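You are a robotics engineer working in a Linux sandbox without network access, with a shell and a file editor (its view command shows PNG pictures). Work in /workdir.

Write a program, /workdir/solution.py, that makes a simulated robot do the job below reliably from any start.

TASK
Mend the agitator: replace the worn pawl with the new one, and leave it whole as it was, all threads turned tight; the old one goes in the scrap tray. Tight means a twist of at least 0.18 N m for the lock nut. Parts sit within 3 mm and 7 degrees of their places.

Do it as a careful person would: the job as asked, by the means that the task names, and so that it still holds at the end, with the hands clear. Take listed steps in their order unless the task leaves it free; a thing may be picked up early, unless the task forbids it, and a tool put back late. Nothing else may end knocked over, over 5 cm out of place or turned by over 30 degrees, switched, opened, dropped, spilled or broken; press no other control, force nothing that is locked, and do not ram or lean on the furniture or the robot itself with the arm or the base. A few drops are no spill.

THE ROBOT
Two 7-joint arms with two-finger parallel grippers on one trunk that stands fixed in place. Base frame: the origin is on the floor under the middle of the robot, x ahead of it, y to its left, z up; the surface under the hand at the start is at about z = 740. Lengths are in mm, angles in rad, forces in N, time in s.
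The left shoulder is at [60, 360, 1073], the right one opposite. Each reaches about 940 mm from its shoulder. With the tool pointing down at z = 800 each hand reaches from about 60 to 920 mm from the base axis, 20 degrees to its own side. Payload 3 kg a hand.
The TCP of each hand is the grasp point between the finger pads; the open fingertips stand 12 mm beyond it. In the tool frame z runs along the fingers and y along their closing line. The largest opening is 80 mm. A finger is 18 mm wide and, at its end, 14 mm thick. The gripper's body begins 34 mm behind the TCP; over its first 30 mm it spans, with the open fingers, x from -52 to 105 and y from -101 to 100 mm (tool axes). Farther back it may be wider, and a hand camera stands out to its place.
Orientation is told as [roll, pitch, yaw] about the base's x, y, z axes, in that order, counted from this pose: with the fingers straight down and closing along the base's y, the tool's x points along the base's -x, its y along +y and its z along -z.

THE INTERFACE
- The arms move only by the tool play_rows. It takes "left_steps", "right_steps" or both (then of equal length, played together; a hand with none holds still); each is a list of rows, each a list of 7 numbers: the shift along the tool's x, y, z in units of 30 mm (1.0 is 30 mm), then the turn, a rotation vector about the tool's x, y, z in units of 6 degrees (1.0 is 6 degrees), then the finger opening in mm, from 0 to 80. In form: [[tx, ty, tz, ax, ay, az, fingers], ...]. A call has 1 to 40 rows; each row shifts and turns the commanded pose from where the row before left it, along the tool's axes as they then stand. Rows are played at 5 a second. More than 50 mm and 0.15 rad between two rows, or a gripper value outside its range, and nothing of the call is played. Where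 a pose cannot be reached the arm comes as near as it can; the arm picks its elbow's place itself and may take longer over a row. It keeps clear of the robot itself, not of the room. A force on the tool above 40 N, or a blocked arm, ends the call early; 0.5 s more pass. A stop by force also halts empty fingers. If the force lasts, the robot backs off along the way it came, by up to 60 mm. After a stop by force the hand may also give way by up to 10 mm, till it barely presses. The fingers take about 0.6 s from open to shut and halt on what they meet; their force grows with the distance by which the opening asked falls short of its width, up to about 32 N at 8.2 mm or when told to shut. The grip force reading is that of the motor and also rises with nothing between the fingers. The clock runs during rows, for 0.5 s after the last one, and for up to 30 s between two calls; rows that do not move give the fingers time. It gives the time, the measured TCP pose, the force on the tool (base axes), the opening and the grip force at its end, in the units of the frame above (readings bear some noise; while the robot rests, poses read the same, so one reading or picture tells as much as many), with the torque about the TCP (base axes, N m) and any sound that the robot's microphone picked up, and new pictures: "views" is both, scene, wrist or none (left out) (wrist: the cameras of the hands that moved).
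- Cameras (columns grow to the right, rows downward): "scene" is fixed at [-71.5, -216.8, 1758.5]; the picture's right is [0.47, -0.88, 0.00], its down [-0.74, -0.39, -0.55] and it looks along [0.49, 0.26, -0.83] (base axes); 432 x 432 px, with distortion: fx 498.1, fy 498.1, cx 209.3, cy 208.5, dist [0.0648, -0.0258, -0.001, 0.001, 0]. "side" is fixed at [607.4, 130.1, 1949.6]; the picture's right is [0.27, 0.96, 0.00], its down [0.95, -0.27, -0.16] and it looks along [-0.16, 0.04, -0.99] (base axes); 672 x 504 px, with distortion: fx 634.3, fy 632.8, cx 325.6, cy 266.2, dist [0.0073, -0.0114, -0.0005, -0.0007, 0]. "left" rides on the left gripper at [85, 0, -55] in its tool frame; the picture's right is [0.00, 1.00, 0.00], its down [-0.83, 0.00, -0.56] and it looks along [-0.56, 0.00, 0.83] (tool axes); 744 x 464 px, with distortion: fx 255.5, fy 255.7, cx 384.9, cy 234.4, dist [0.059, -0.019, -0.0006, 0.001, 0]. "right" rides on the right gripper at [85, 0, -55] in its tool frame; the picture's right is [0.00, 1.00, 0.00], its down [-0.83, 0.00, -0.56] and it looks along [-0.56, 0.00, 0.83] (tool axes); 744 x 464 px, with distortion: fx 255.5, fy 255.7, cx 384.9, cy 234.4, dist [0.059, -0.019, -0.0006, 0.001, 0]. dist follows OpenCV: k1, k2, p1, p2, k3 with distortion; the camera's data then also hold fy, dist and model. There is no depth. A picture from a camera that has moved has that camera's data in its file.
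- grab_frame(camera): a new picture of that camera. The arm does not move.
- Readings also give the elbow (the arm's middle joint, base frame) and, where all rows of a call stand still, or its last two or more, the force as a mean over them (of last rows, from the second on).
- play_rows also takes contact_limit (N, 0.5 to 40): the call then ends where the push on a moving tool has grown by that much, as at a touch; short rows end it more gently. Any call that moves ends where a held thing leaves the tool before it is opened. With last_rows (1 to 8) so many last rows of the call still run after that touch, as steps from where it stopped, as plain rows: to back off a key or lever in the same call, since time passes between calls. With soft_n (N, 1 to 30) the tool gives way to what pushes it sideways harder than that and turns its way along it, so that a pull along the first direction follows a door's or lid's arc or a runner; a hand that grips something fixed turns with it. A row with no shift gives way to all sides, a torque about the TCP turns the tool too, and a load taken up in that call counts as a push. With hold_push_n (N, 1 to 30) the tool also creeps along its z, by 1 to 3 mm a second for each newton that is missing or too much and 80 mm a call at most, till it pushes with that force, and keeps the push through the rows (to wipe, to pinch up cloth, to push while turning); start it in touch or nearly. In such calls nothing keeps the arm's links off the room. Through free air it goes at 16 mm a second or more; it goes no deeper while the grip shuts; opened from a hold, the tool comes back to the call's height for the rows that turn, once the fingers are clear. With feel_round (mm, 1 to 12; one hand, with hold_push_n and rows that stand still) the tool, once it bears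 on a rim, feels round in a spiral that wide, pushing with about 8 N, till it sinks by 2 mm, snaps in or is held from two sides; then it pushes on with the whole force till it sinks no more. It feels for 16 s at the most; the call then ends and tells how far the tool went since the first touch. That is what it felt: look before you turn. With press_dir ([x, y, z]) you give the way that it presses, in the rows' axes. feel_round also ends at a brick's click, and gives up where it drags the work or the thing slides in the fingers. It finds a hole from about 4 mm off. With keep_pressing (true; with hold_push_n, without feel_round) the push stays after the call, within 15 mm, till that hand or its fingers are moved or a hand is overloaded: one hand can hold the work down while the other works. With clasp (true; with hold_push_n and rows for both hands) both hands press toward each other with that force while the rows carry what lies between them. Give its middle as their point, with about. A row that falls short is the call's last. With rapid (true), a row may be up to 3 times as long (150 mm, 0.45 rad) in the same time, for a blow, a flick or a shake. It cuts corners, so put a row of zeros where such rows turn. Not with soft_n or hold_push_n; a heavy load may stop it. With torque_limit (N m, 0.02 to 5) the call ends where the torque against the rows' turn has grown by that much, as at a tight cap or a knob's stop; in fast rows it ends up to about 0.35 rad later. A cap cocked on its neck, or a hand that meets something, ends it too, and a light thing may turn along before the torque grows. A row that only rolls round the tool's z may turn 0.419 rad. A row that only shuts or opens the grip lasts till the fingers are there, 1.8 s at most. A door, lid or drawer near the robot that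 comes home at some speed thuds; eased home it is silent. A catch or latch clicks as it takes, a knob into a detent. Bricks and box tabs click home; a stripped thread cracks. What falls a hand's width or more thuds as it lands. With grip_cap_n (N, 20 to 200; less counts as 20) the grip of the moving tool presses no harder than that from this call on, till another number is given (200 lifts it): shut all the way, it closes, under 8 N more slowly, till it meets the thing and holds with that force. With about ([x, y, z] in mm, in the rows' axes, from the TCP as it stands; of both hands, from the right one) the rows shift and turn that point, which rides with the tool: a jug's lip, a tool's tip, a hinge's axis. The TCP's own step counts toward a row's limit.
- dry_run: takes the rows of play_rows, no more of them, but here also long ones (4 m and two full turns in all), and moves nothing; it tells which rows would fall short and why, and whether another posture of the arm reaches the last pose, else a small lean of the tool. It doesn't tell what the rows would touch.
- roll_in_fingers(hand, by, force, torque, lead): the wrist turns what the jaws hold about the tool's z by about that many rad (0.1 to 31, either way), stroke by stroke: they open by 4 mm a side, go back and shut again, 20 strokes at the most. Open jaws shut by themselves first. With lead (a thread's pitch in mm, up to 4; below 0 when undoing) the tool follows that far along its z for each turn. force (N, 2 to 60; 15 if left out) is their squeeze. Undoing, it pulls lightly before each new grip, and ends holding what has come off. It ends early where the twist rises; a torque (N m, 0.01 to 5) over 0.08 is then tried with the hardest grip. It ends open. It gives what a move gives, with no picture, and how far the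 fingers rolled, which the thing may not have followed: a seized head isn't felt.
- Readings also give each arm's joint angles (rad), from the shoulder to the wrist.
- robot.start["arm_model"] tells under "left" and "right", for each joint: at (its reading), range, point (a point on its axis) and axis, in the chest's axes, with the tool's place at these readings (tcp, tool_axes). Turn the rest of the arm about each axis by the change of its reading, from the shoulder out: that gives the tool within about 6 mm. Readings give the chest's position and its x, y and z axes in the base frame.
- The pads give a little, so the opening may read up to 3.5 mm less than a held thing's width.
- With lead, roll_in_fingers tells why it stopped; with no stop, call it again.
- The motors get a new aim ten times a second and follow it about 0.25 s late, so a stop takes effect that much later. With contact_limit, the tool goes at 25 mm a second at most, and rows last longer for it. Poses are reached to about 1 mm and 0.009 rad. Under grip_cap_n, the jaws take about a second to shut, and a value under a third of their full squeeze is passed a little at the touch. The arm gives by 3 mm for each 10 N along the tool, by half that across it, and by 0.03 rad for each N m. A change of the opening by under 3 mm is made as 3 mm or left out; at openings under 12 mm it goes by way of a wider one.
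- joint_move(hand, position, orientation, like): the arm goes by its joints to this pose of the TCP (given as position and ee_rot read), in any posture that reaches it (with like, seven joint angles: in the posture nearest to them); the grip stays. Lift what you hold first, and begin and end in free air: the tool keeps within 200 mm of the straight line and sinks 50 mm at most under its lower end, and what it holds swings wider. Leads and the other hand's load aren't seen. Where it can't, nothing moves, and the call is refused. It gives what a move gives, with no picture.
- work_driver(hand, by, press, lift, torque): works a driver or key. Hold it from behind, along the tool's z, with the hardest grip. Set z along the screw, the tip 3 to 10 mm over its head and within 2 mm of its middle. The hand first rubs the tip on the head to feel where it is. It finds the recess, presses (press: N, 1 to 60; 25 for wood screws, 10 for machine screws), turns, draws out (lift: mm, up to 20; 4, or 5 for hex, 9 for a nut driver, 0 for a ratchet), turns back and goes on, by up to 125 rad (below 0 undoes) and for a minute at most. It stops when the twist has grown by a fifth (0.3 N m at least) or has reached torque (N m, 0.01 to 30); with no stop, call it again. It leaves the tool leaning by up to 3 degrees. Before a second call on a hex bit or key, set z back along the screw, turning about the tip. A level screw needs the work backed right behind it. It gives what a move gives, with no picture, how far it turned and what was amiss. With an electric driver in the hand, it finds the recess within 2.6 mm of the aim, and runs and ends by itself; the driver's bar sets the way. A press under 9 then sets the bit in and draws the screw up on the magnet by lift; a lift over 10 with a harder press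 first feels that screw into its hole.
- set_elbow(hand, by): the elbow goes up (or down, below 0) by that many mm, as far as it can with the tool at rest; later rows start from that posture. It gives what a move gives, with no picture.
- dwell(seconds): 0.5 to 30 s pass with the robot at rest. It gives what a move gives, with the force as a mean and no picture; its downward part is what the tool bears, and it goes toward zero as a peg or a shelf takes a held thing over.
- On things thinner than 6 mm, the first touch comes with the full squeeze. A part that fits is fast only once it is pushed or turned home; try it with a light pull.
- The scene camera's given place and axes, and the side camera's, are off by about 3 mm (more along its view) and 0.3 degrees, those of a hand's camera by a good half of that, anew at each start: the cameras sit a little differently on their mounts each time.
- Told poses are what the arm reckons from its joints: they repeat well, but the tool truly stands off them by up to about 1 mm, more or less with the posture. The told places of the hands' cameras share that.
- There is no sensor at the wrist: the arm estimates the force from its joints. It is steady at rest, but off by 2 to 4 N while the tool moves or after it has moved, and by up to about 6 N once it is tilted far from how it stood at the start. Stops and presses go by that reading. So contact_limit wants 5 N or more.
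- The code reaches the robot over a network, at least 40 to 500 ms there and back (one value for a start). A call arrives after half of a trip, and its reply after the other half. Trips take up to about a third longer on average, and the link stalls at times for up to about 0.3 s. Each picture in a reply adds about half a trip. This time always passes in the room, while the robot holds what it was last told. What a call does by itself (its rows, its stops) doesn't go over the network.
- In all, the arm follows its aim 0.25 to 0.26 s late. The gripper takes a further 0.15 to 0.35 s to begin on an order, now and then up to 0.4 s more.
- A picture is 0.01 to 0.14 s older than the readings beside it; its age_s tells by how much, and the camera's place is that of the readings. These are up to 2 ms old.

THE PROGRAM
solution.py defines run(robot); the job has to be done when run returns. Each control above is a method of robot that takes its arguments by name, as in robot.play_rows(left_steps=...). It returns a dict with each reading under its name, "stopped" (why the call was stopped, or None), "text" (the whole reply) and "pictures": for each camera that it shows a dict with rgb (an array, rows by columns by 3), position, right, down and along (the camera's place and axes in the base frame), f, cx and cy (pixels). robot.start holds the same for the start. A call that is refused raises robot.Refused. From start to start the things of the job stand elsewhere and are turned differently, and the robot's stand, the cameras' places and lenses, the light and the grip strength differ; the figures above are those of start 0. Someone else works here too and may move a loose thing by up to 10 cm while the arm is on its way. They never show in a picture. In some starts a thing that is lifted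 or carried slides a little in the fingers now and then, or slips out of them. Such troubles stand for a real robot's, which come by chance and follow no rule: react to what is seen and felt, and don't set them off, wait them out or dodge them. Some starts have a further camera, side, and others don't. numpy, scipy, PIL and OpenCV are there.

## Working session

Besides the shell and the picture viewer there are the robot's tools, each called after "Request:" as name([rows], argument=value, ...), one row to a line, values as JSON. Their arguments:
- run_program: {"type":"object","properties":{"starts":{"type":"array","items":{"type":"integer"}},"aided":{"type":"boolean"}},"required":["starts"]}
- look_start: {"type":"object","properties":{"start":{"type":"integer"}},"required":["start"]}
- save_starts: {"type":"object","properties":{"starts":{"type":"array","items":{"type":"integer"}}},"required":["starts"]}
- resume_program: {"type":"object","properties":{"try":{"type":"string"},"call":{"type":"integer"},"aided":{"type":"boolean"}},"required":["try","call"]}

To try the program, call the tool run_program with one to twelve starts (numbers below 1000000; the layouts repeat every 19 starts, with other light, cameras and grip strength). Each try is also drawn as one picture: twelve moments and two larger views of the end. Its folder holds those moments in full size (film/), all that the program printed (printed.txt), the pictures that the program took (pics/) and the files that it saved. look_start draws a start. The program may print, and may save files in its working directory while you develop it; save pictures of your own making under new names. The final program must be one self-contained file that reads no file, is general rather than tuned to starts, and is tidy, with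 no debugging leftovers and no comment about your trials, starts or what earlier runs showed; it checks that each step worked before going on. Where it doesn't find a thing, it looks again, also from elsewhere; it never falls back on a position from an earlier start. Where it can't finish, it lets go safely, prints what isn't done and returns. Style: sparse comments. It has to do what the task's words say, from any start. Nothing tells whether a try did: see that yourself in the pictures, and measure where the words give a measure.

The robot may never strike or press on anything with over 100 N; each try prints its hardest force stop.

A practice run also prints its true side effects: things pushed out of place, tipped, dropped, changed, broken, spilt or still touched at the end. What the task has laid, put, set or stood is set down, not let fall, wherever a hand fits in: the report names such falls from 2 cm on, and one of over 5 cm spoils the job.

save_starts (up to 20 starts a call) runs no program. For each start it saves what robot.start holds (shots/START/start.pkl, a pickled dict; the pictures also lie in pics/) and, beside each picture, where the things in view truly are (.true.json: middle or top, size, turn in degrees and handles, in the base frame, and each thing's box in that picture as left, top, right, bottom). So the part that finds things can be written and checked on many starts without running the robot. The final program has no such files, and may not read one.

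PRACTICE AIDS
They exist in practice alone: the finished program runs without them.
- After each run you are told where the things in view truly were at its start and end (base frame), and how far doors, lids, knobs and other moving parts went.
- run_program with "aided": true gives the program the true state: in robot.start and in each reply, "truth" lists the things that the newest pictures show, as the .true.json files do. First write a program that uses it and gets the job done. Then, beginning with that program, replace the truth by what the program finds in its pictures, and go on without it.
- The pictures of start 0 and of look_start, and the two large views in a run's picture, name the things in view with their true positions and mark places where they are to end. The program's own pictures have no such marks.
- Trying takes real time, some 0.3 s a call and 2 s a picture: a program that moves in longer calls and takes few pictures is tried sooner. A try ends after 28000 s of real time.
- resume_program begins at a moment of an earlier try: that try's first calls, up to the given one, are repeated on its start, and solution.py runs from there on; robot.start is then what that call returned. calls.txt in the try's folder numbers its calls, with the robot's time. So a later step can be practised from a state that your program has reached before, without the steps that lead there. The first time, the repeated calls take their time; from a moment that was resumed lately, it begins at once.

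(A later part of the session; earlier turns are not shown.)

```bash
cd /workdir && ls && wc -l src/*.py && cat src/a_head.py
```

```text
__pycache__
aided.py
aided2.py
arm0.py
armchk.py
armchk2.py
body.py
build.sh
cap.py
capflip.py
capsheet.py
cases.py
col.py
cover.py
dbg0.py
dev.py
drops.py
e1.py
e10.py
e11.py
e12.py
e13.py
e2.py
e3.py
e4.py
e5.py
e6.py
e7.py
e8.py
e9.py
ease.py
ed.py
exam.py
final.py
force.sh
geo.py
layouts.py
lib0.py
mapchk.py
mont.py
moved.py
moves.py
nom.py
old
ov.py
pad.pkl
padcal.py
pics
plan.py
runs
shots
slipper.py
slips.py
smoke.py
solution.py
src
src_old
start0
swl.py
t.py
t1.py
t2.py
t3.py
t4.py
t5.py
t6.py
teeth2.py
toss.py
tossum.py
v
vt.py
vt2.py
vt3.py
vw.py
why.sh
  120 src/a_head.py
  194 src/b_view.py
  230 src/c_part.py
   77 src/d_kin.py
  204 src/e_arm.py
  280 src/f_hands.py
  574 src/g_job.py
 1679 total
"""Replace the worn pawl of a washing machine agitator.

Cap, lock nut, auger and retainer are taken off and parked, the pawls are swapped and
the stack is built up again. Lengths are in mm and angles in degrees, in the base frame.
"""
import copy
from contextlib import suppress
from dataclasses import dataclass

import cv2
import numpy as np
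from scipy import ndimage, optimize
from scipy.spatial.transform import Rotation

UP = np.array([0.0, 0.0, 1.0])
TOOL_DOWN = np.diag([-1.0, 1.0, -1.0])
CAMERA = np.array([85.0, 0.0, -55.0])
# The outline of an open finger's pad as the hand's camera sees it, in the tool frame.
PAD = np.array([[9.1, 48.6, 9.1], [9.1, 38.5, 9.0], [-0.5, 41.5, 13.5], [-0.3, 41.5, 11.9], [-3.3, 40.0, 12.0],
                [-7.3, 40.0, 10.2], [-7.6, 40.0, 5.9], [-8.0, 41.5, 3.9], [-11.2, 41.5, 2.8], [-9.3, 40.4, -5.2],
                [-9.6, 48.7, -5.2], [7.1, 48.5, -5.2], [9.1, 49.0, -5.7], [9.1, 49.5, 7.4]])

TABLE = 740.0
TRAY_FLOOR = TABLE + 4
SHAFT_TOP = TABLE + 213
TALLEST = TABLE + 270
HIGH = TABLE + 360
PAWL_CIRCLE = 26.0
PLATE = 115.0
FOREARM = 60.0
# Places round the agitator from which the whole table can be seen: x, y and the hand's yaw.
SEARCH_STANDS = [(-160, 0, 0), (-160, 260, 0), (-160, -260, 0), (-160, 500, 0), (-160, -500, 0),
                 (60, 170, -40), (60, -170, 40), (140, -330, 0)]


class Failed(Exception):
    """A step could not be done."""


class Unreachable(Failed):
    """A hand can't get to a pose."""


class Misplaced(Failed):
    """A part that was let go is not where it belongs."""


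class Dropped(Failed):
    """A held part has left the fingers."""

    def __init__(self, arm, part):
        super().__init__(f"the {part.name} slipped out of the fingers")
        self.arm, self.part = arm, part


def turn(axis, degrees):
    return Rotation.from_euler(axis, degrees, degrees=True).as_matrix()


def hand_pose(yaw=0.0, lean=0.0):
    """Tool axes; a positive lean lifts the camera's side, a negative one lowers it."""
    return turn("z", yaw) @ turn("y", lean) @ TOOL_DOWN


def yaw_of(axes):
    return float(np.degrees(np.arctan2(-axes[0, 1], axes[1, 1])))


def lean_of(axes):
    return float(np.degrees(np.arctan2(axes[2, 0], -axes[2, 2])))


def heading(yaw):
    return turn("z", yaw)[:, 0]


def bearing(vector):
    return float(np.degrees(np.arctan2(vector[1], vector[0])))


def wrap(degrees, period=360.0):
    return (degrees + period / 2) % period - period / 2


def at(point, z):
    return np.array([point[0], point[1], z], float)


def norm(vector):
    return float(np.linalg.norm(vector))


def apart(a, b):
    """Distance as seen from above."""
    return norm(np.subtract(a[:2], b[:2]))


def angle_between(a, b):
    return float(np.degrees(Rotation.from_matrix(a.T @ b).magnitude()))


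def rings(*profile, count=32):
    """Points of a round body, from pairs of radius and height."""
    angles = np.linspace(0, 2 * np.pi, count, endpoint=False)
    return np.concatenate([np.c_[r * np.cos(angles), r * np.sin(angles), np.full(count, z)] for r, z in profile])


def box(xs, ys, zs):
    return np.array([[x, y, z] for x in xs for y in ys for z in zs], float)


def hand_points(opening):
    """Points on the fingers, palm, camera and wrist, in the tool frame."""
    half, across = opening / 2, np.linspace(-101, 101, 9)
    return np.concatenate([
        box((-9, 9), (-half - 14, -half, half, half + 14), (12, -5)), box((-10, 10), (-half - 28, half + 28), (-20,)),
        box((-19, 19), across, (-34,)), box((-30, 30), across, (-64, -100)), box((-52,), (-18, 18), (-44, -80)),
        box((78, 93), (-20, 20), (-49,)), box((50, 110), (-20, 20), (-72,)),
        rings((52, -105), (52, -160), (55, -230), count=8)])
```

```bash
cd /workdir && cat src/g_job.py
```

```text
@dataclass
class Seat:
    """Where a part sat, and the hand that took it from there."""

    centre: np.ndarray
    yaw: float
    arm: Arm
    axes: np.ndarray


class Job(Hands):
    """The repair, step by step."""

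    def __init__(self, robot):
        pawl = np.r_[box((-6, 5.6), (-11, 11), (-6.5, 8.5)), box((-4.7, 4.3), (-9.7, 9.7), (-8.5,))]
        tray = np.r_[box((-60, 60), (-39, 39), (-14, 14)), box((-54, 54), (-45, 45), (-14, 14))]
        self.cap = Part("cap", "blue", rings((28.6, 30.3), (27.8, -30.3)), 211.3, perch=2, neck=(13.5, 58), waist=(0, 57))
        self.nut = Part("lock nut", "black", rings((15.2, 8), (15.2, -2), (7, -8)), 197, perch=8, neck=(6, 30), waist=(3, 30))
        self.auger = Part("auger", "white", rings((25, 46), (28, 40), (53, -8), (55, -32), (42, -46)), 143,
                          neck=(40, 56), waist=(38, 56), tilts=(120, 41, 180))
        self.retainer = Part("retainer", "black", rings((11, 10), (28, -5), (28, -10)), 137,
                             neck=(8.8, 22), waist=(-7.5, 56), tilts=(140, 180))
        self.worn = Part("worn pawl", "brown", pawl, 118.5)
        self.new = Part("new pawl", "orange", pawl, 118.5)
        self.tray = Part("scrap tray", "red", tray, tilts=())
        self.new.place = self.tray.place = "lost"
        self.stack = [self.cap, self.nut, self.auger, self.retainer]
        super().__init__(robot, self.stack + [self.worn, self.new, self.tray])

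    def steps(self):
        yield "find the agitator, the new pawl and the tray", self.survey
        for part in self.stack:
            yield f"take off the {part.name}", lambda part=part: self.take_off(part)
        yield "find the worn pawl", self.find_worn
        yield "put the worn pawl in the scrap tray", self.scrap_worn
        yield "fit the new pawl", self.fit_new
        for part in reversed(self.stack):
            yield f"refit the {part.name}", lambda part=part: self.put_back(part)

    def carry_out(self, step):
        """Do a step, and take it up again after a slip or a bad fit."""
        for tries_left in range(5, -1, -1):
            try:
                return step()
            except (Dropped, Misplaced) as trouble:
                if not tries_left:
                    raise
                print(f"Trying again: {trouble}.")
                if isinstance(trouble, Dropped):
                    self.recover(trouble.arm, trouble.part)

    def recover(self, arm, part):
        """Get clear of a part that has slipped and find where it came to rest."""
        part.lose()
        arm.fingers(min(80, arm.load_width + 10))
        arm.move(arm.aim + 40 * UP, step=8)
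        self.locate(part)

    # Looking

    def first_views(self):
        yield from (arm.first_view for arm in self.arms)
        yield from (View(picture) for name, picture in self.robot.start["pictures"].items() if name in ("scene", "side"))
        for x, y in ((600, 250), (450, 100), (650, 50), (450, 400)):
            self.left.swing(np.array([x, y, HIGH + 80]), hand_pose())
            yield self.left.look()

    def survey(self):
        arm, cap = self.left, self.cap
        level = cap.level - cap.half_height
        self.go_home(self.right)
        for view in self.first_views():
            for _ in range(3):
                found = cap.sightings(view, level)
                if not found or cap.centre is not None and apart(found[0].centre, cap.centre) < 10:
                    break
                cap.centre = found[0].centre
                if not arm.swing(at(cap.centre, HIGH), hand_pose()):
                    arm.move(at(cap.centre, HIGH), hand_pose())
                view = arm.look()
            if found:
                break
            cap.centre = None
        else:
            raise Failed("the agitator could not be found")
        cap.centre, views = found[0].centre, []
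        for yaw in (95, 5, -85, -175):
            arm.move(at(cap.centre, cap.top[2] + 50), hand_pose(bearing(cap.centre - arm.chain.shoulder) + yaw))
            views.append(arm.look())
        if not self.measure(cap, views):
            raise Failed("the cap could not be measured")
        self.set_axis(cap)
        for each in [self.left.first_view, self.right.first_view, view] + views:
            self.scan(each)
        for part in (self.new, self.tray):
            self.find(part)

    def set_axis(self, part):
        self.room.axis = at(part.centre, TABLE)
        for other in self.stack:
            if other.place == "seat" and other != part:
                other.centre = at(part.centre, other.level)

    def marks(self, part, shift=(0.0, 0.0, 0.0), twist=0.0, tilt=(0.0, 0.0)):
        """The outlines by which a part is measured: pairs of paint and points."""
        centre = part.centre + shift
        if part.place != "seat":
            if part == self.auger and part.upright:
                return [("dark", centre + rings((4.8, 46)))]
            return [(part.paint, part.body(shift, twist, tilt))]
        if part in (self.cap, self.nut):
            return [("blue" if part == self.cap else "dark", part.body(shift))]
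        if part == self.new:
            return [("orange", part.body(shift, twist).clip([-np.inf, -np.inf, TABLE + 115], np.inf))]
        base = centre - (part.level - TABLE) * UP
        if part == self.auger:
            return [("light", base + rings((108.7, 12), count=64))]
        carrier = rings((37.6, 115), (37.6, 100), count=48)
        if part == self.retainer:
            return [("dark", base + carrier)]
        base = base - PAWL_CIRCLE * heading(part.yaw + twist)
        pawl = box((PAWL_CIRCLE - 6, PAWL_CIRCLE + 5.6), (-11, 11), (115, 127))
        return [("dark", base + carrier)] + [("orange", base + pawl @ turn("z", part.yaw + twist + yaw).T)
                                             for yaw in (90, 180, 270)]

    def measure(self, part, views, lift=1.0):
        """Fit a part's place to close views; lift is the doubt about its height. Gives the match, 0 if it is poor."""
        if part == self.auger and part.tumbled:
            return part.fit_patches(views)
        if part.place == "table":
            views = [view.without(self.room.in_front(part, view.origin)) for view in views]
        shift = best_shift(views[:1], self.marks(part), 12)
        tilt = 6 if part.tumbled and self.room.on_plate(part) else 0.01
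        change, match = fit_outline(views, lambda change: self.marks(part, shift + change[:3], change[3], change[4:]),
                                    (3, 3, lift, 8 if part.has_yaw else 0.01, tilt, tilt))
        if match < 0.45:
            return 0.0
        part.centre, part.yaw, part.doubt = part.centre + shift + change[:3], part.yaw + change[3], 1.0
        return match

    def find(self, part):
        """Get hold of a lost part's place: on the table, in the tray or back on its seat."""
        if part.place != "lost" or self.search(part):
            return
        if not part.tumbled:
            part.lose()
            self.find(part)
        elif part == self.worn and self.in_tray(self.look_over(self.tray.centre, 0)):
            part.place = "tray"
        elif part.seat and not part.ruled_out(part.seat.centre):
            self.note_seated(part, part.perch)
        elif part.second_looks:
            part.misses, part.second_looks = [], part.second_looks - 1
            self.find(part)
        else:
            raise Failed(f"the {part.name} could not be found")

    def note_seated(self, part, height=0.0):
        part.place, part.centre, part.yaw, part.rest = "seat", part.seat.centre + height * UP, part.seat.yaw, part.rests[0]
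        part.tumbled = False

    def miss(self, part):
        """Note that a part isn't where or how it was thought to be."""
        part.misses.append(part.centre)
        if part.place == "table" or part.seat and part.ruled_out(part.centre):
            part.lose(tumbled=len(part.misses) > 1 or part.place == "seat")

    def unsure(self, part):
        return part.place == "lost" or part.place == "table" and not part.examined and (part.tumbled or part == self.new)

    def locate(self, part):
        """Make sure of where a part is and how it lies."""
        for attempt in range(12):
            self.find(part)
            if not self.unsure(part):
                return
            with suppress(Unreachable):
                self.examine(part, wrap(70 * attempt, 240))
        raise Failed(f"the {part.name} could not be made out")

    def viewing_grip(self, part, liked_yaw):
        """A grip that stays short of the part however it lies, for the sake of its lookouts."""
        clear = max(np.ptp(part.points @ rest[2]) for rest in part.rests) + 4 - part.half_height
        for depth in clear + np.array([0, 40, 90]):
            grip = self.best_grip(
                Grip(arm, part, liked_yaw + yaw, lean, 0, depth, abs(lean) / 40 + abs(yaw) / 400, spare=80, overhead=True)
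                for arm in self.arms for yaw in range(-180, 180, 20) for lean in (0, -20, 20, -33))
            if grip:
                return grip

    def examine(self, part, liked_yaw):
        """Find out from close by which way up a part lies and where it faces."""
        grip = self.viewing_grip(part, liked_yaw)
        if grip is None:
            part.misses.append(part.centre)
            return self.miss(part)
        views = self.approach(grip)
        if views is None:
            return
        trials = [seen for seen in part.sightings(views[0]) if apart(seen.centre, part.centre) < 25] if part.tumbled else [part]
        best, best_match = None, 0.3
        for trial in trials:
            match = self.measure(trial, views, 4 if part.tumbled else 1) + part.likeness(trial)
            lift = trial.centre[2] - trial.half_height - TABLE
            match -= (lift - np.clip(lift, 0, 8 if self.room.on_plate(trial) else 0)) ** 2 / 80
            if match > best_match:
                best, best_match = trial, match
        if best is None:
            return self.miss(part)
        part.adopt(best)
        part.examined = True
        if part == self.new and not part.lying:
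            self.find_teeth(views[0])
        if part == self.cap and not part.lying:
            part.rest = part.rests[-1 if self.shows_socket(views[0]) else 0]
        if part.examined and part.upright and not self.room.on_plate(part):
            part.tumbled = False

    def find_teeth(self, view):
        """Turn the new pawl toward its teeth, which ripple one long edge; their phase tells which way is up."""
        pawl, along = self.new, np.linspace(-9.5, 9.5, 39)
        self.measure(pawl, [view], 0.01)
        wave = np.hanning(43)[2:-2] * np.exp(2j * np.pi * along / 4.4)
        edge = box((4.4, 5.0, 5.6), along, (8.5,))
        ripples = []
        for yaw in (pawl.yaw, pawl.yaw + 180):
            pixels = view.project(pawl.centre + edge @ turn("z", yaw).T)
            lines = np.array([view.sample(paint, pixels) for paint in ("orange", "light")]).reshape(6, -1)
            ripples.append((lines - lines.mean(axis=1, keepdims=True)) @ wave)
        front, back = np.abs(ripples).sum(axis=1)
        pawl.examined = max(front, back) > 2 * min(front, back)
        pawl.yaw = wrap(pawl.yaw + 180 * (back > front))
        phase = np.angle(ripples[int(back > front)].sum(), deg=True)
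        pawl.rest = pawl.rests[-1 if pawl.tumbled and abs(wrap(phase + 80)) < 90 else 0]

    def shows_socket(self, view):
        """Whether the cap turns its underside up, which has a small ring in its middle."""
        steps = np.linspace(-6, 6, 13)
        middles = self.cap.top + box(steps, steps, (-20,))[:, None]
        inside, ring, outside = (view.sample("light", view.project(middles + rings((radius, 0)))) for radius in (4, 6, 8))
        return np.median(2 * ring - inside - outside, axis=1).max() > 0.2

    def in_tray(self, view):
        """Whether a picture shows something lying in the tray."""
        outlines = view.blobs("red") if view else []
        if not outlines:
            return False
        inside = cv2.fillConvexPoly(np.zeros_like(view.hidden), max(outlines, key=cv2.contourArea).astype(np.int32), 1)
        odd = cv2.erode(inside, np.ones((9, 9), np.uint8)) & (view.paints["red"] < 0.45) & (view.hidden == 0)
        return cv2.erode(odd, np.ones((3, 3), np.uint8)).sum() > 8

    # Taking

    def round_grips(self, part):
        lean, depth, liked = (43, 3.7, 90) if part == self.retainer else (0, 0, 0)
        liked = yaw_of(part.seat.axes) if part.seat else liked
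        return [Grip(self.left, part, liked + yaw, lean, part.neck[0], depth, abs(yaw) / 400 + cost, overhead=overhead)
                for yaw in range(-180, 180, 15) for overhead, cost in ([(False, 0)] if lean else [(True, 0), (False, 0.8)])
                if overhead or lean or part.place != "seat"]

    def pocket_grip(self, arm, pawl, cost=0.0):
        """The grip that fits beside the shaft: by the pawl's ends, leaning over its teeth."""
        return Grip(arm, pawl, wrap(pawl.yaw + 180), -35, 9.9, 4.4, cost, spare=16)

    def plain_grips(self, part, arms):
        """Grips from above, for moving a part as it lies."""
        height, depth = (part.neck[0], 0) if part.upright else (part.waist[0], 6 * part.round_body)
        period = 90 if not part.round_body else 180 if part.lying else 15
        yaws = [(wrap(part.yaw + yaw), abs(wrap(yaw, period))) for yaw in range(0, 360, 15)]
        return [Grip(arm, part, yaw, lean, height, depth, abs(lean) / 50 + abs(yaw) / 600 + skew / 10)
                for arm in arms for yaw, skew in yaws if skew <= 30 for lean in (0, -20, 20, -33, 33, 45)]

    def righting_grips(self, part):
        """Grips from the side of a toppled part's top, from which the hand can tip it up."""
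        if part.upright or part == self.worn:
            return []
        step = 360 if part.lying else 30 if part.round_body else 90
        tip = 45 if part == self.retainer and not part.lying else part.tilt
        return [Grip(arm, part, wrap(part.yaw + yaw + 180 * (lean < 0)), lean, part.waist[0], 10, cost,
                     tip_to=np.clip(lean - np.sign(lean) * tip, -33, 50))
                for arm in self.arms for yaw in range(0, 360, step)
                for lean, cost in ((50, 0), (-33, 0), (43, 0.2), (-25, 0.2), (35, 0.4))]

    def inspect(self, grip):
        """Come down over a part and fit the grip to it; False if the grip has to be planned anew."""
        part, before, yaw, opening = grip.part, grip.part.centre, grip.part.yaw, grip.opening
        views = self.approach(grip)
        if views is None or self.unsure(part):
            return False
        lift = 3 if part.place == "seat" and part.seat else 1
        if not (self.measure(part, views, lift) or part.examined and (part.tumbled or self.measure(part, views[:1], 0.1))):
            self.miss(part)
            return False
        if part.place == "seat" and part == self.auger and apart(part.centre, before) < 3:
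            part.centre = before
        elif part.place == "seat" and part in self.stack and not part.seat:
            self.set_axis(part)
        error = wrap(part.yaw - yaw, 90) if part.has_yaw else 0.0
        grip.yaw += error
        return abs(error) < 20 and abs(opening - grip.opening) < 4 and self.rate_grip(grip)[0] > -1

    def take(self, part, grips):
        """Get a part into one of the wanted grips, standing it up or moving it first if need be."""
        for _ in range(16):
            self.locate(part)
            seated = part.place == "seat"
            if seated:
                grip = wanted = self.best_grip(grips(part))
            else:
                wanted = self.best_grip(grips(part), 8, 0.15) if not part.tumbled or part == self.worn else None
                grip = wanted or self.best_grip(self.righting_grips(part)) or self.best_grip(self.plain_grips(part, self.arms))
            if grip is None:
                if part == self.auger and not part.upright and not part.lying and self.push_over(part):
                    continue
                break
            try:
                if not self.inspect(grip):
                    continue
                if not self.close_on(grip):
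                    self.miss(part)
                    continue
            except Unreachable:
                continue
            if seated:
                self.lift_off(grip)
            if wanted:
                return grip
            self.relocate(grip, grips)
        raise Failed(f"the {part.name} could not be gripped")

    def push_over(self, part):
        """Lay a part that stands on its head, too wide to be gripped, on its side; False if there is no room."""
        ways = []
        for yaw in range(-180, 180, 30):
            fallen = part.posed(part.centre + 75 * heading(yaw), yaw, part.rests[1])
            fallen.centre[2] = TABLE + fallen.half_height
            ends = [part.top + along * heading(yaw) for along in (-70, 10)]
            for arm in self.arms:
                for axes in (hand_pose(yaw + side, lean) for side in (0, 180) for lean in (0, 15)):
                    room, ease = self.rate(arm, ends, axes, hand_points(0), [part])
                    if room > 10 and ease > 0.15:
                        space = min(self.room.clearance(fallen.body(), [part]), self.room.to_edge(fallen.centre) - 100, 80)
                        ways.append((space + 40 * min(ease, 0.5), arm, ends, axes))
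        if not ways:
            return False
        _, arm, (start, end), axes = max(ways, key=lambda way: way[0])
        with suppress(Unreachable):
            arm.opening = 0.0
            self.travel(arm, start + 50 * UP, axes, [start, end])
            arm.go(start, step=8)
            arm.move(end, step=4, contact_limit=10)
            arm.move(arm.aim + 50 * UP, step=15)
        part.lose()
        return True

    def relocate(self, grip, grips):
        """Stand the held part, tipped up if the grip is for that, where it can be taken as wanted."""
        part, yaw, near = grip.part, grip.yaw, grip.part.centre
        if part.upright or part == self.worn:
            side = part.seat.arm.sign if part != self.worn else -1
            near = self.room.axis + [-20, 230 * side, 0]
            yaw += yaw_of(part.seat.axes) + 180 - part.yaw if part == self.new else 0
        self.put_on_table(grip.arm, yaw, grip.lean if grip.tip_to is None else grip.tip_to, near,
                          lambda laid: self.best_grip(self.righting_grips(laid) or grips(laid), 12, 0.2))

    def lift_off(self, grip):
        """Draw the gripped part slowly off its seat."""
        arm, part = grip.arm, grip.part
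        part.seat = part.seat or Seat(part.centre, part.yaw, arm, grip.axes)
        if part == self.nut:
            self.unscrew(arm)
        start = arm.aim
        arm.go(start + 20 * UP, step=2)
        if part in self.stack:
            arm.go(at(start, max(start[2] + 30, SHAFT_TOP + 20 - (arm.load_points() @ arm.axes[2]).min())), step=8)
        else:
            arm.go(arm.aim + 32 * heading(part.yaw), step=8)

    def unscrew(self, arm):
        depth = arm.load_offset[2]
        for stroke in range(7):
            if "come off" in arm.roll(by=-20, force=30, lead=-1.25, **({} if stroke else {"torque": 1.0})):
                break
        else:
            self.note_seated(self.nut)
            arm.fingers(55)
            raise Misplaced("the lock nut does not come off")
        arm.fingers(0)
        self.nut.centre, arm.aim_axes = arm.position + depth * arm.axes[:, 2], arm.axes
        if abs(arm.width - arm.load_width) > 3:
            raise Dropped(arm, self.nut)
        self.hold(arm, self.nut)

    def take_off(self, part):
        if part.place == "seat":
            grip = self.take(part, self.round_grips)
            self.put_on_table(grip.arm, grip.yaw, grip.lean, self.room.axis + [-40, 200, 0],
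                              lambda laid: self.best_grip(self.round_grips(laid), 12, 0.2))

    # The pawls

    def find_worn(self):
        arm, axis = self.left, self.room.axis
        for yaw in (0, -45, 45):
            with suppress(Unreachable):
                self.travel(arm, at(axis + 60 * heading(yaw), TABLE + 250), hand_pose(yaw))
            view = self.look(arm)
            pixels = view.project(axis + rings((PAWL_CIRCLE, 127), count=360))
            orange, brown = (ndimage.uniform_filter1d(view.sample(paint, pixels), 45, mode="wrap") for paint in ("orange", "brown"))
            sound = np.array([np.roll(orange, -quarter) for quarter in (90, 180, 270)])
            pocket = int(np.argmax(sound.sum(axis=0) - orange))
            if np.median(sound[:, pocket]) > max(0.5, 2 * orange[pocket]) and brown[pocket] > 0.2:
                self.worn.yaw = float(pocket)
                self.worn.centre = at(axis + PAWL_CIRCLE * heading(pocket), self.worn.level)
                return
        raise Failed("no worn pawl is to be seen in the carrier")

    def scrap_worn(self):
        pawl = self.worn
        arms = [arm for arm in self.arms if arm.chain.solve(self.tray.top + 100 * UP, hand_pose(0, -20))[1] > 0.1]

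        def grips(part):
            if part.place == "seat":
                return [self.pocket_grip(arm, part, 0 if arm in arms else 0.7) for arm in self.arms]
            return self.plain_grips(part, arms or self.arms)

        for _ in range(3):
            self.locate(pawl)
            if pawl.place == "tray":
                return
            grip = self.take(pawl, grips)
            if self.lay_in_tray(grip.arm):
                return
            arms = [self.other(grip.arm)]
            self.relocate(grip, grips)
        raise Failed("the scrap tray could not be reached")

    def tray_pose(self, arm):
        yaws = sorted(range(-180, 180, 20), key=lambda yaw: abs(wrap(yaw - self.tray.yaw - 90, 180)) + 0.4 * abs(yaw))
        leans = sorted((0, -20, 20), key=lambda lean: abs(lean - lean_of(arm.axes)))
        poses = (hand_pose(yaw, lean) for least_ease in (0.3, 0.1) for lean in leans for yaw in yaws
                 if self.can_stand(arm, self.tray.centre, hand_pose(yaw, lean), TRAY_FLOOR, [self.tray], 10, least_ease))
        return next(poses, None)

    def lay_in_tray(self, arm):
        """Set the worn pawl down in the tray; False if this arm can't."""
        for _ in range(6):
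            axes, spot = self.tray_pose(arm), self.tray.centre
            if axes is None:
                break
            target = self.standing_pose(arm, spot, axes, TRAY_FLOOR)
            with suppress(Unreachable):
                self.travel(arm, target + 42 * UP, axes, [target, target + 130 * UP])
                view = self.look(arm)
                floor = view.project(at(spot, TRAY_FLOOR) + rings((28, 0)))
                if np.sum(view.shows(floor) & (view.sample("red", floor) < 0.4)) > 0.35 * view.shows(floor).sum():
                    arm.go(target + 130 * UP)
                    self.look(arm)
                    continue
                self.set_down(arm, spot, axes, TRAY_FLOOR)
                self.worn.place = "tray"
                arm.move(target + 110 * UP)
                if not self.in_tray(self.look(arm)):
                    self.worn.lose()
                    raise Misplaced("the worn pawl is not in the tray")
                return True
        return False

    def fit_new(self):
        seat = self.new.seat = self.worn.seat
        grip = self.take(self.new, lambda pawl: [self.pocket_grip(seat.arm, pawl)])
        self.let_go(grip, self.insert(grip.arm, 18, 1.5, 32 * heading(seat.yaw)))

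    # Building up

    def insert(self, arm, height, slack, aside=0.0):
        """Lower the load from a height onto its seat, feeling for the way in where it sticks.

        slack is how early a touch may come, since a part can slide down in the fingers.
        """
        part, axes = arm.load, arm.load.seat.axes
        target = part.seat.centre - axes @ arm.load_offset
        depth = target[2] + part.perch
        self.travel(arm, target + aside + (height + 8) * UP, axes, [target])
        for _ in range(3):
            arm.go(target + (height + 5) * UP, axes, step=8)
            arm.settle(target + height * UP, axes)
            for _ in range(3):
                gap = arm.lower(at(arm.aim, depth), axes)
                if gap < slack:
                    return True
                held = "two sides" in arm.press_down(10, feel_round=4)
                left = arm.position[2] - depth
                if left < slack + 5 * held:
                    return True
                if left > gap - 1.5:
                    break
            arm.go(at(arm.aim, target[2] + height), step=5)
        raise Failed(f"the {part.name} does not go into its place")

    def press_cap(self, arm):
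        """Push the cap home; True once it has snapped."""
        touch = arm.position
        for newtons in (22, 30):
            if "snap" not in arm.sounds:
                arm.press_down(newtons, rows=10)
        if "snap" not in arm.sounds:
            arm.move(arm.aim + 8 * UP, step=3)
            arm.move(at(arm.aim, touch[2] - 16), step=1.5, contact_limit=36)
        return "snap" in arm.sounds

    def screw_on(self, arm):
        """Turn the nut down; True once it is tight."""
        return any("twist" in arm.roll(by=25, force=20, lead=1.25, torque=0.3) for _ in range(7))

    def put_back(self, part):
        grip = self.take(part, self.round_grips)
        height = SHAFT_TOP + 14 - (part.level - part.half_height)
        if part == self.cap:
            grip.arm.sounds = ""
            fast = self.insert(grip.arm, height, 2.5) and self.press_cap(grip.arm)
        elif part == self.nut:
            fast = self.insert(grip.arm, height, 6) and self.screw_on(grip.arm)
        else:
            fast = self.insert(grip.arm, height, 10)
        self.let_go(grip, fast)

    def let_go(self, grip, fast):
        """Release a fitted part, draw back and see that it sits."""
        arm, part = grip.arm, grip.part
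        arm.fingers(grip.opening)
        self.note_seated(part)
        grip.yaw, views = yaw_of(arm.axes), []
        for position in grip.lookouts()[::-1]:
            arm.move(position, grip.axes, step=15)
            views.insert(0, self.look(arm))
        if part in (self.auger, self.retainer):
            return
        if not (self.measure(part, views, 3) and fast and part.centre[2] < part.seat.centre[2] + 2.2):
            raise Misplaced(f"the {part.name} does not sit fast in its place")

    def withdraw(self):
        """Stand whatever is held on the table and take both hands away."""
        for arm in self.arms:
            if arm.load:
                with suppress(Failed):
                    arm.move(arm.aim + 20 * UP, step=4)
                    self.put_on_table(arm, yaw_of(arm.axes), lean_of(arm.axes), arm.position)
            if arm.load:
                with suppress(Dropped):
                    arm.lower(at(arm.aim, TABLE + 15), arm.aim_axes, step=5)
            arm.fingers(min(80, arm.width + 12))
        for arm in self.arms:
            self.go_home(arm)


def run(robot):
    job = Job(robot)
    steps = list(job.steps())
    try:
        while steps:
            job.carry_out(steps[0][1])
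            steps.pop(0)
    except (Failed, robot.Refused) as reason:
        print(f"Stopped: {reason}.")
        print("Not done: " + "; ".join(name for name, _ in steps) + ".")
    else:
        print("The agitator is mended.")
    try:
        job.withdraw()
    except (Failed, robot.Refused) as reason:
        print(f"The hands are not clear: {reason}.")
```

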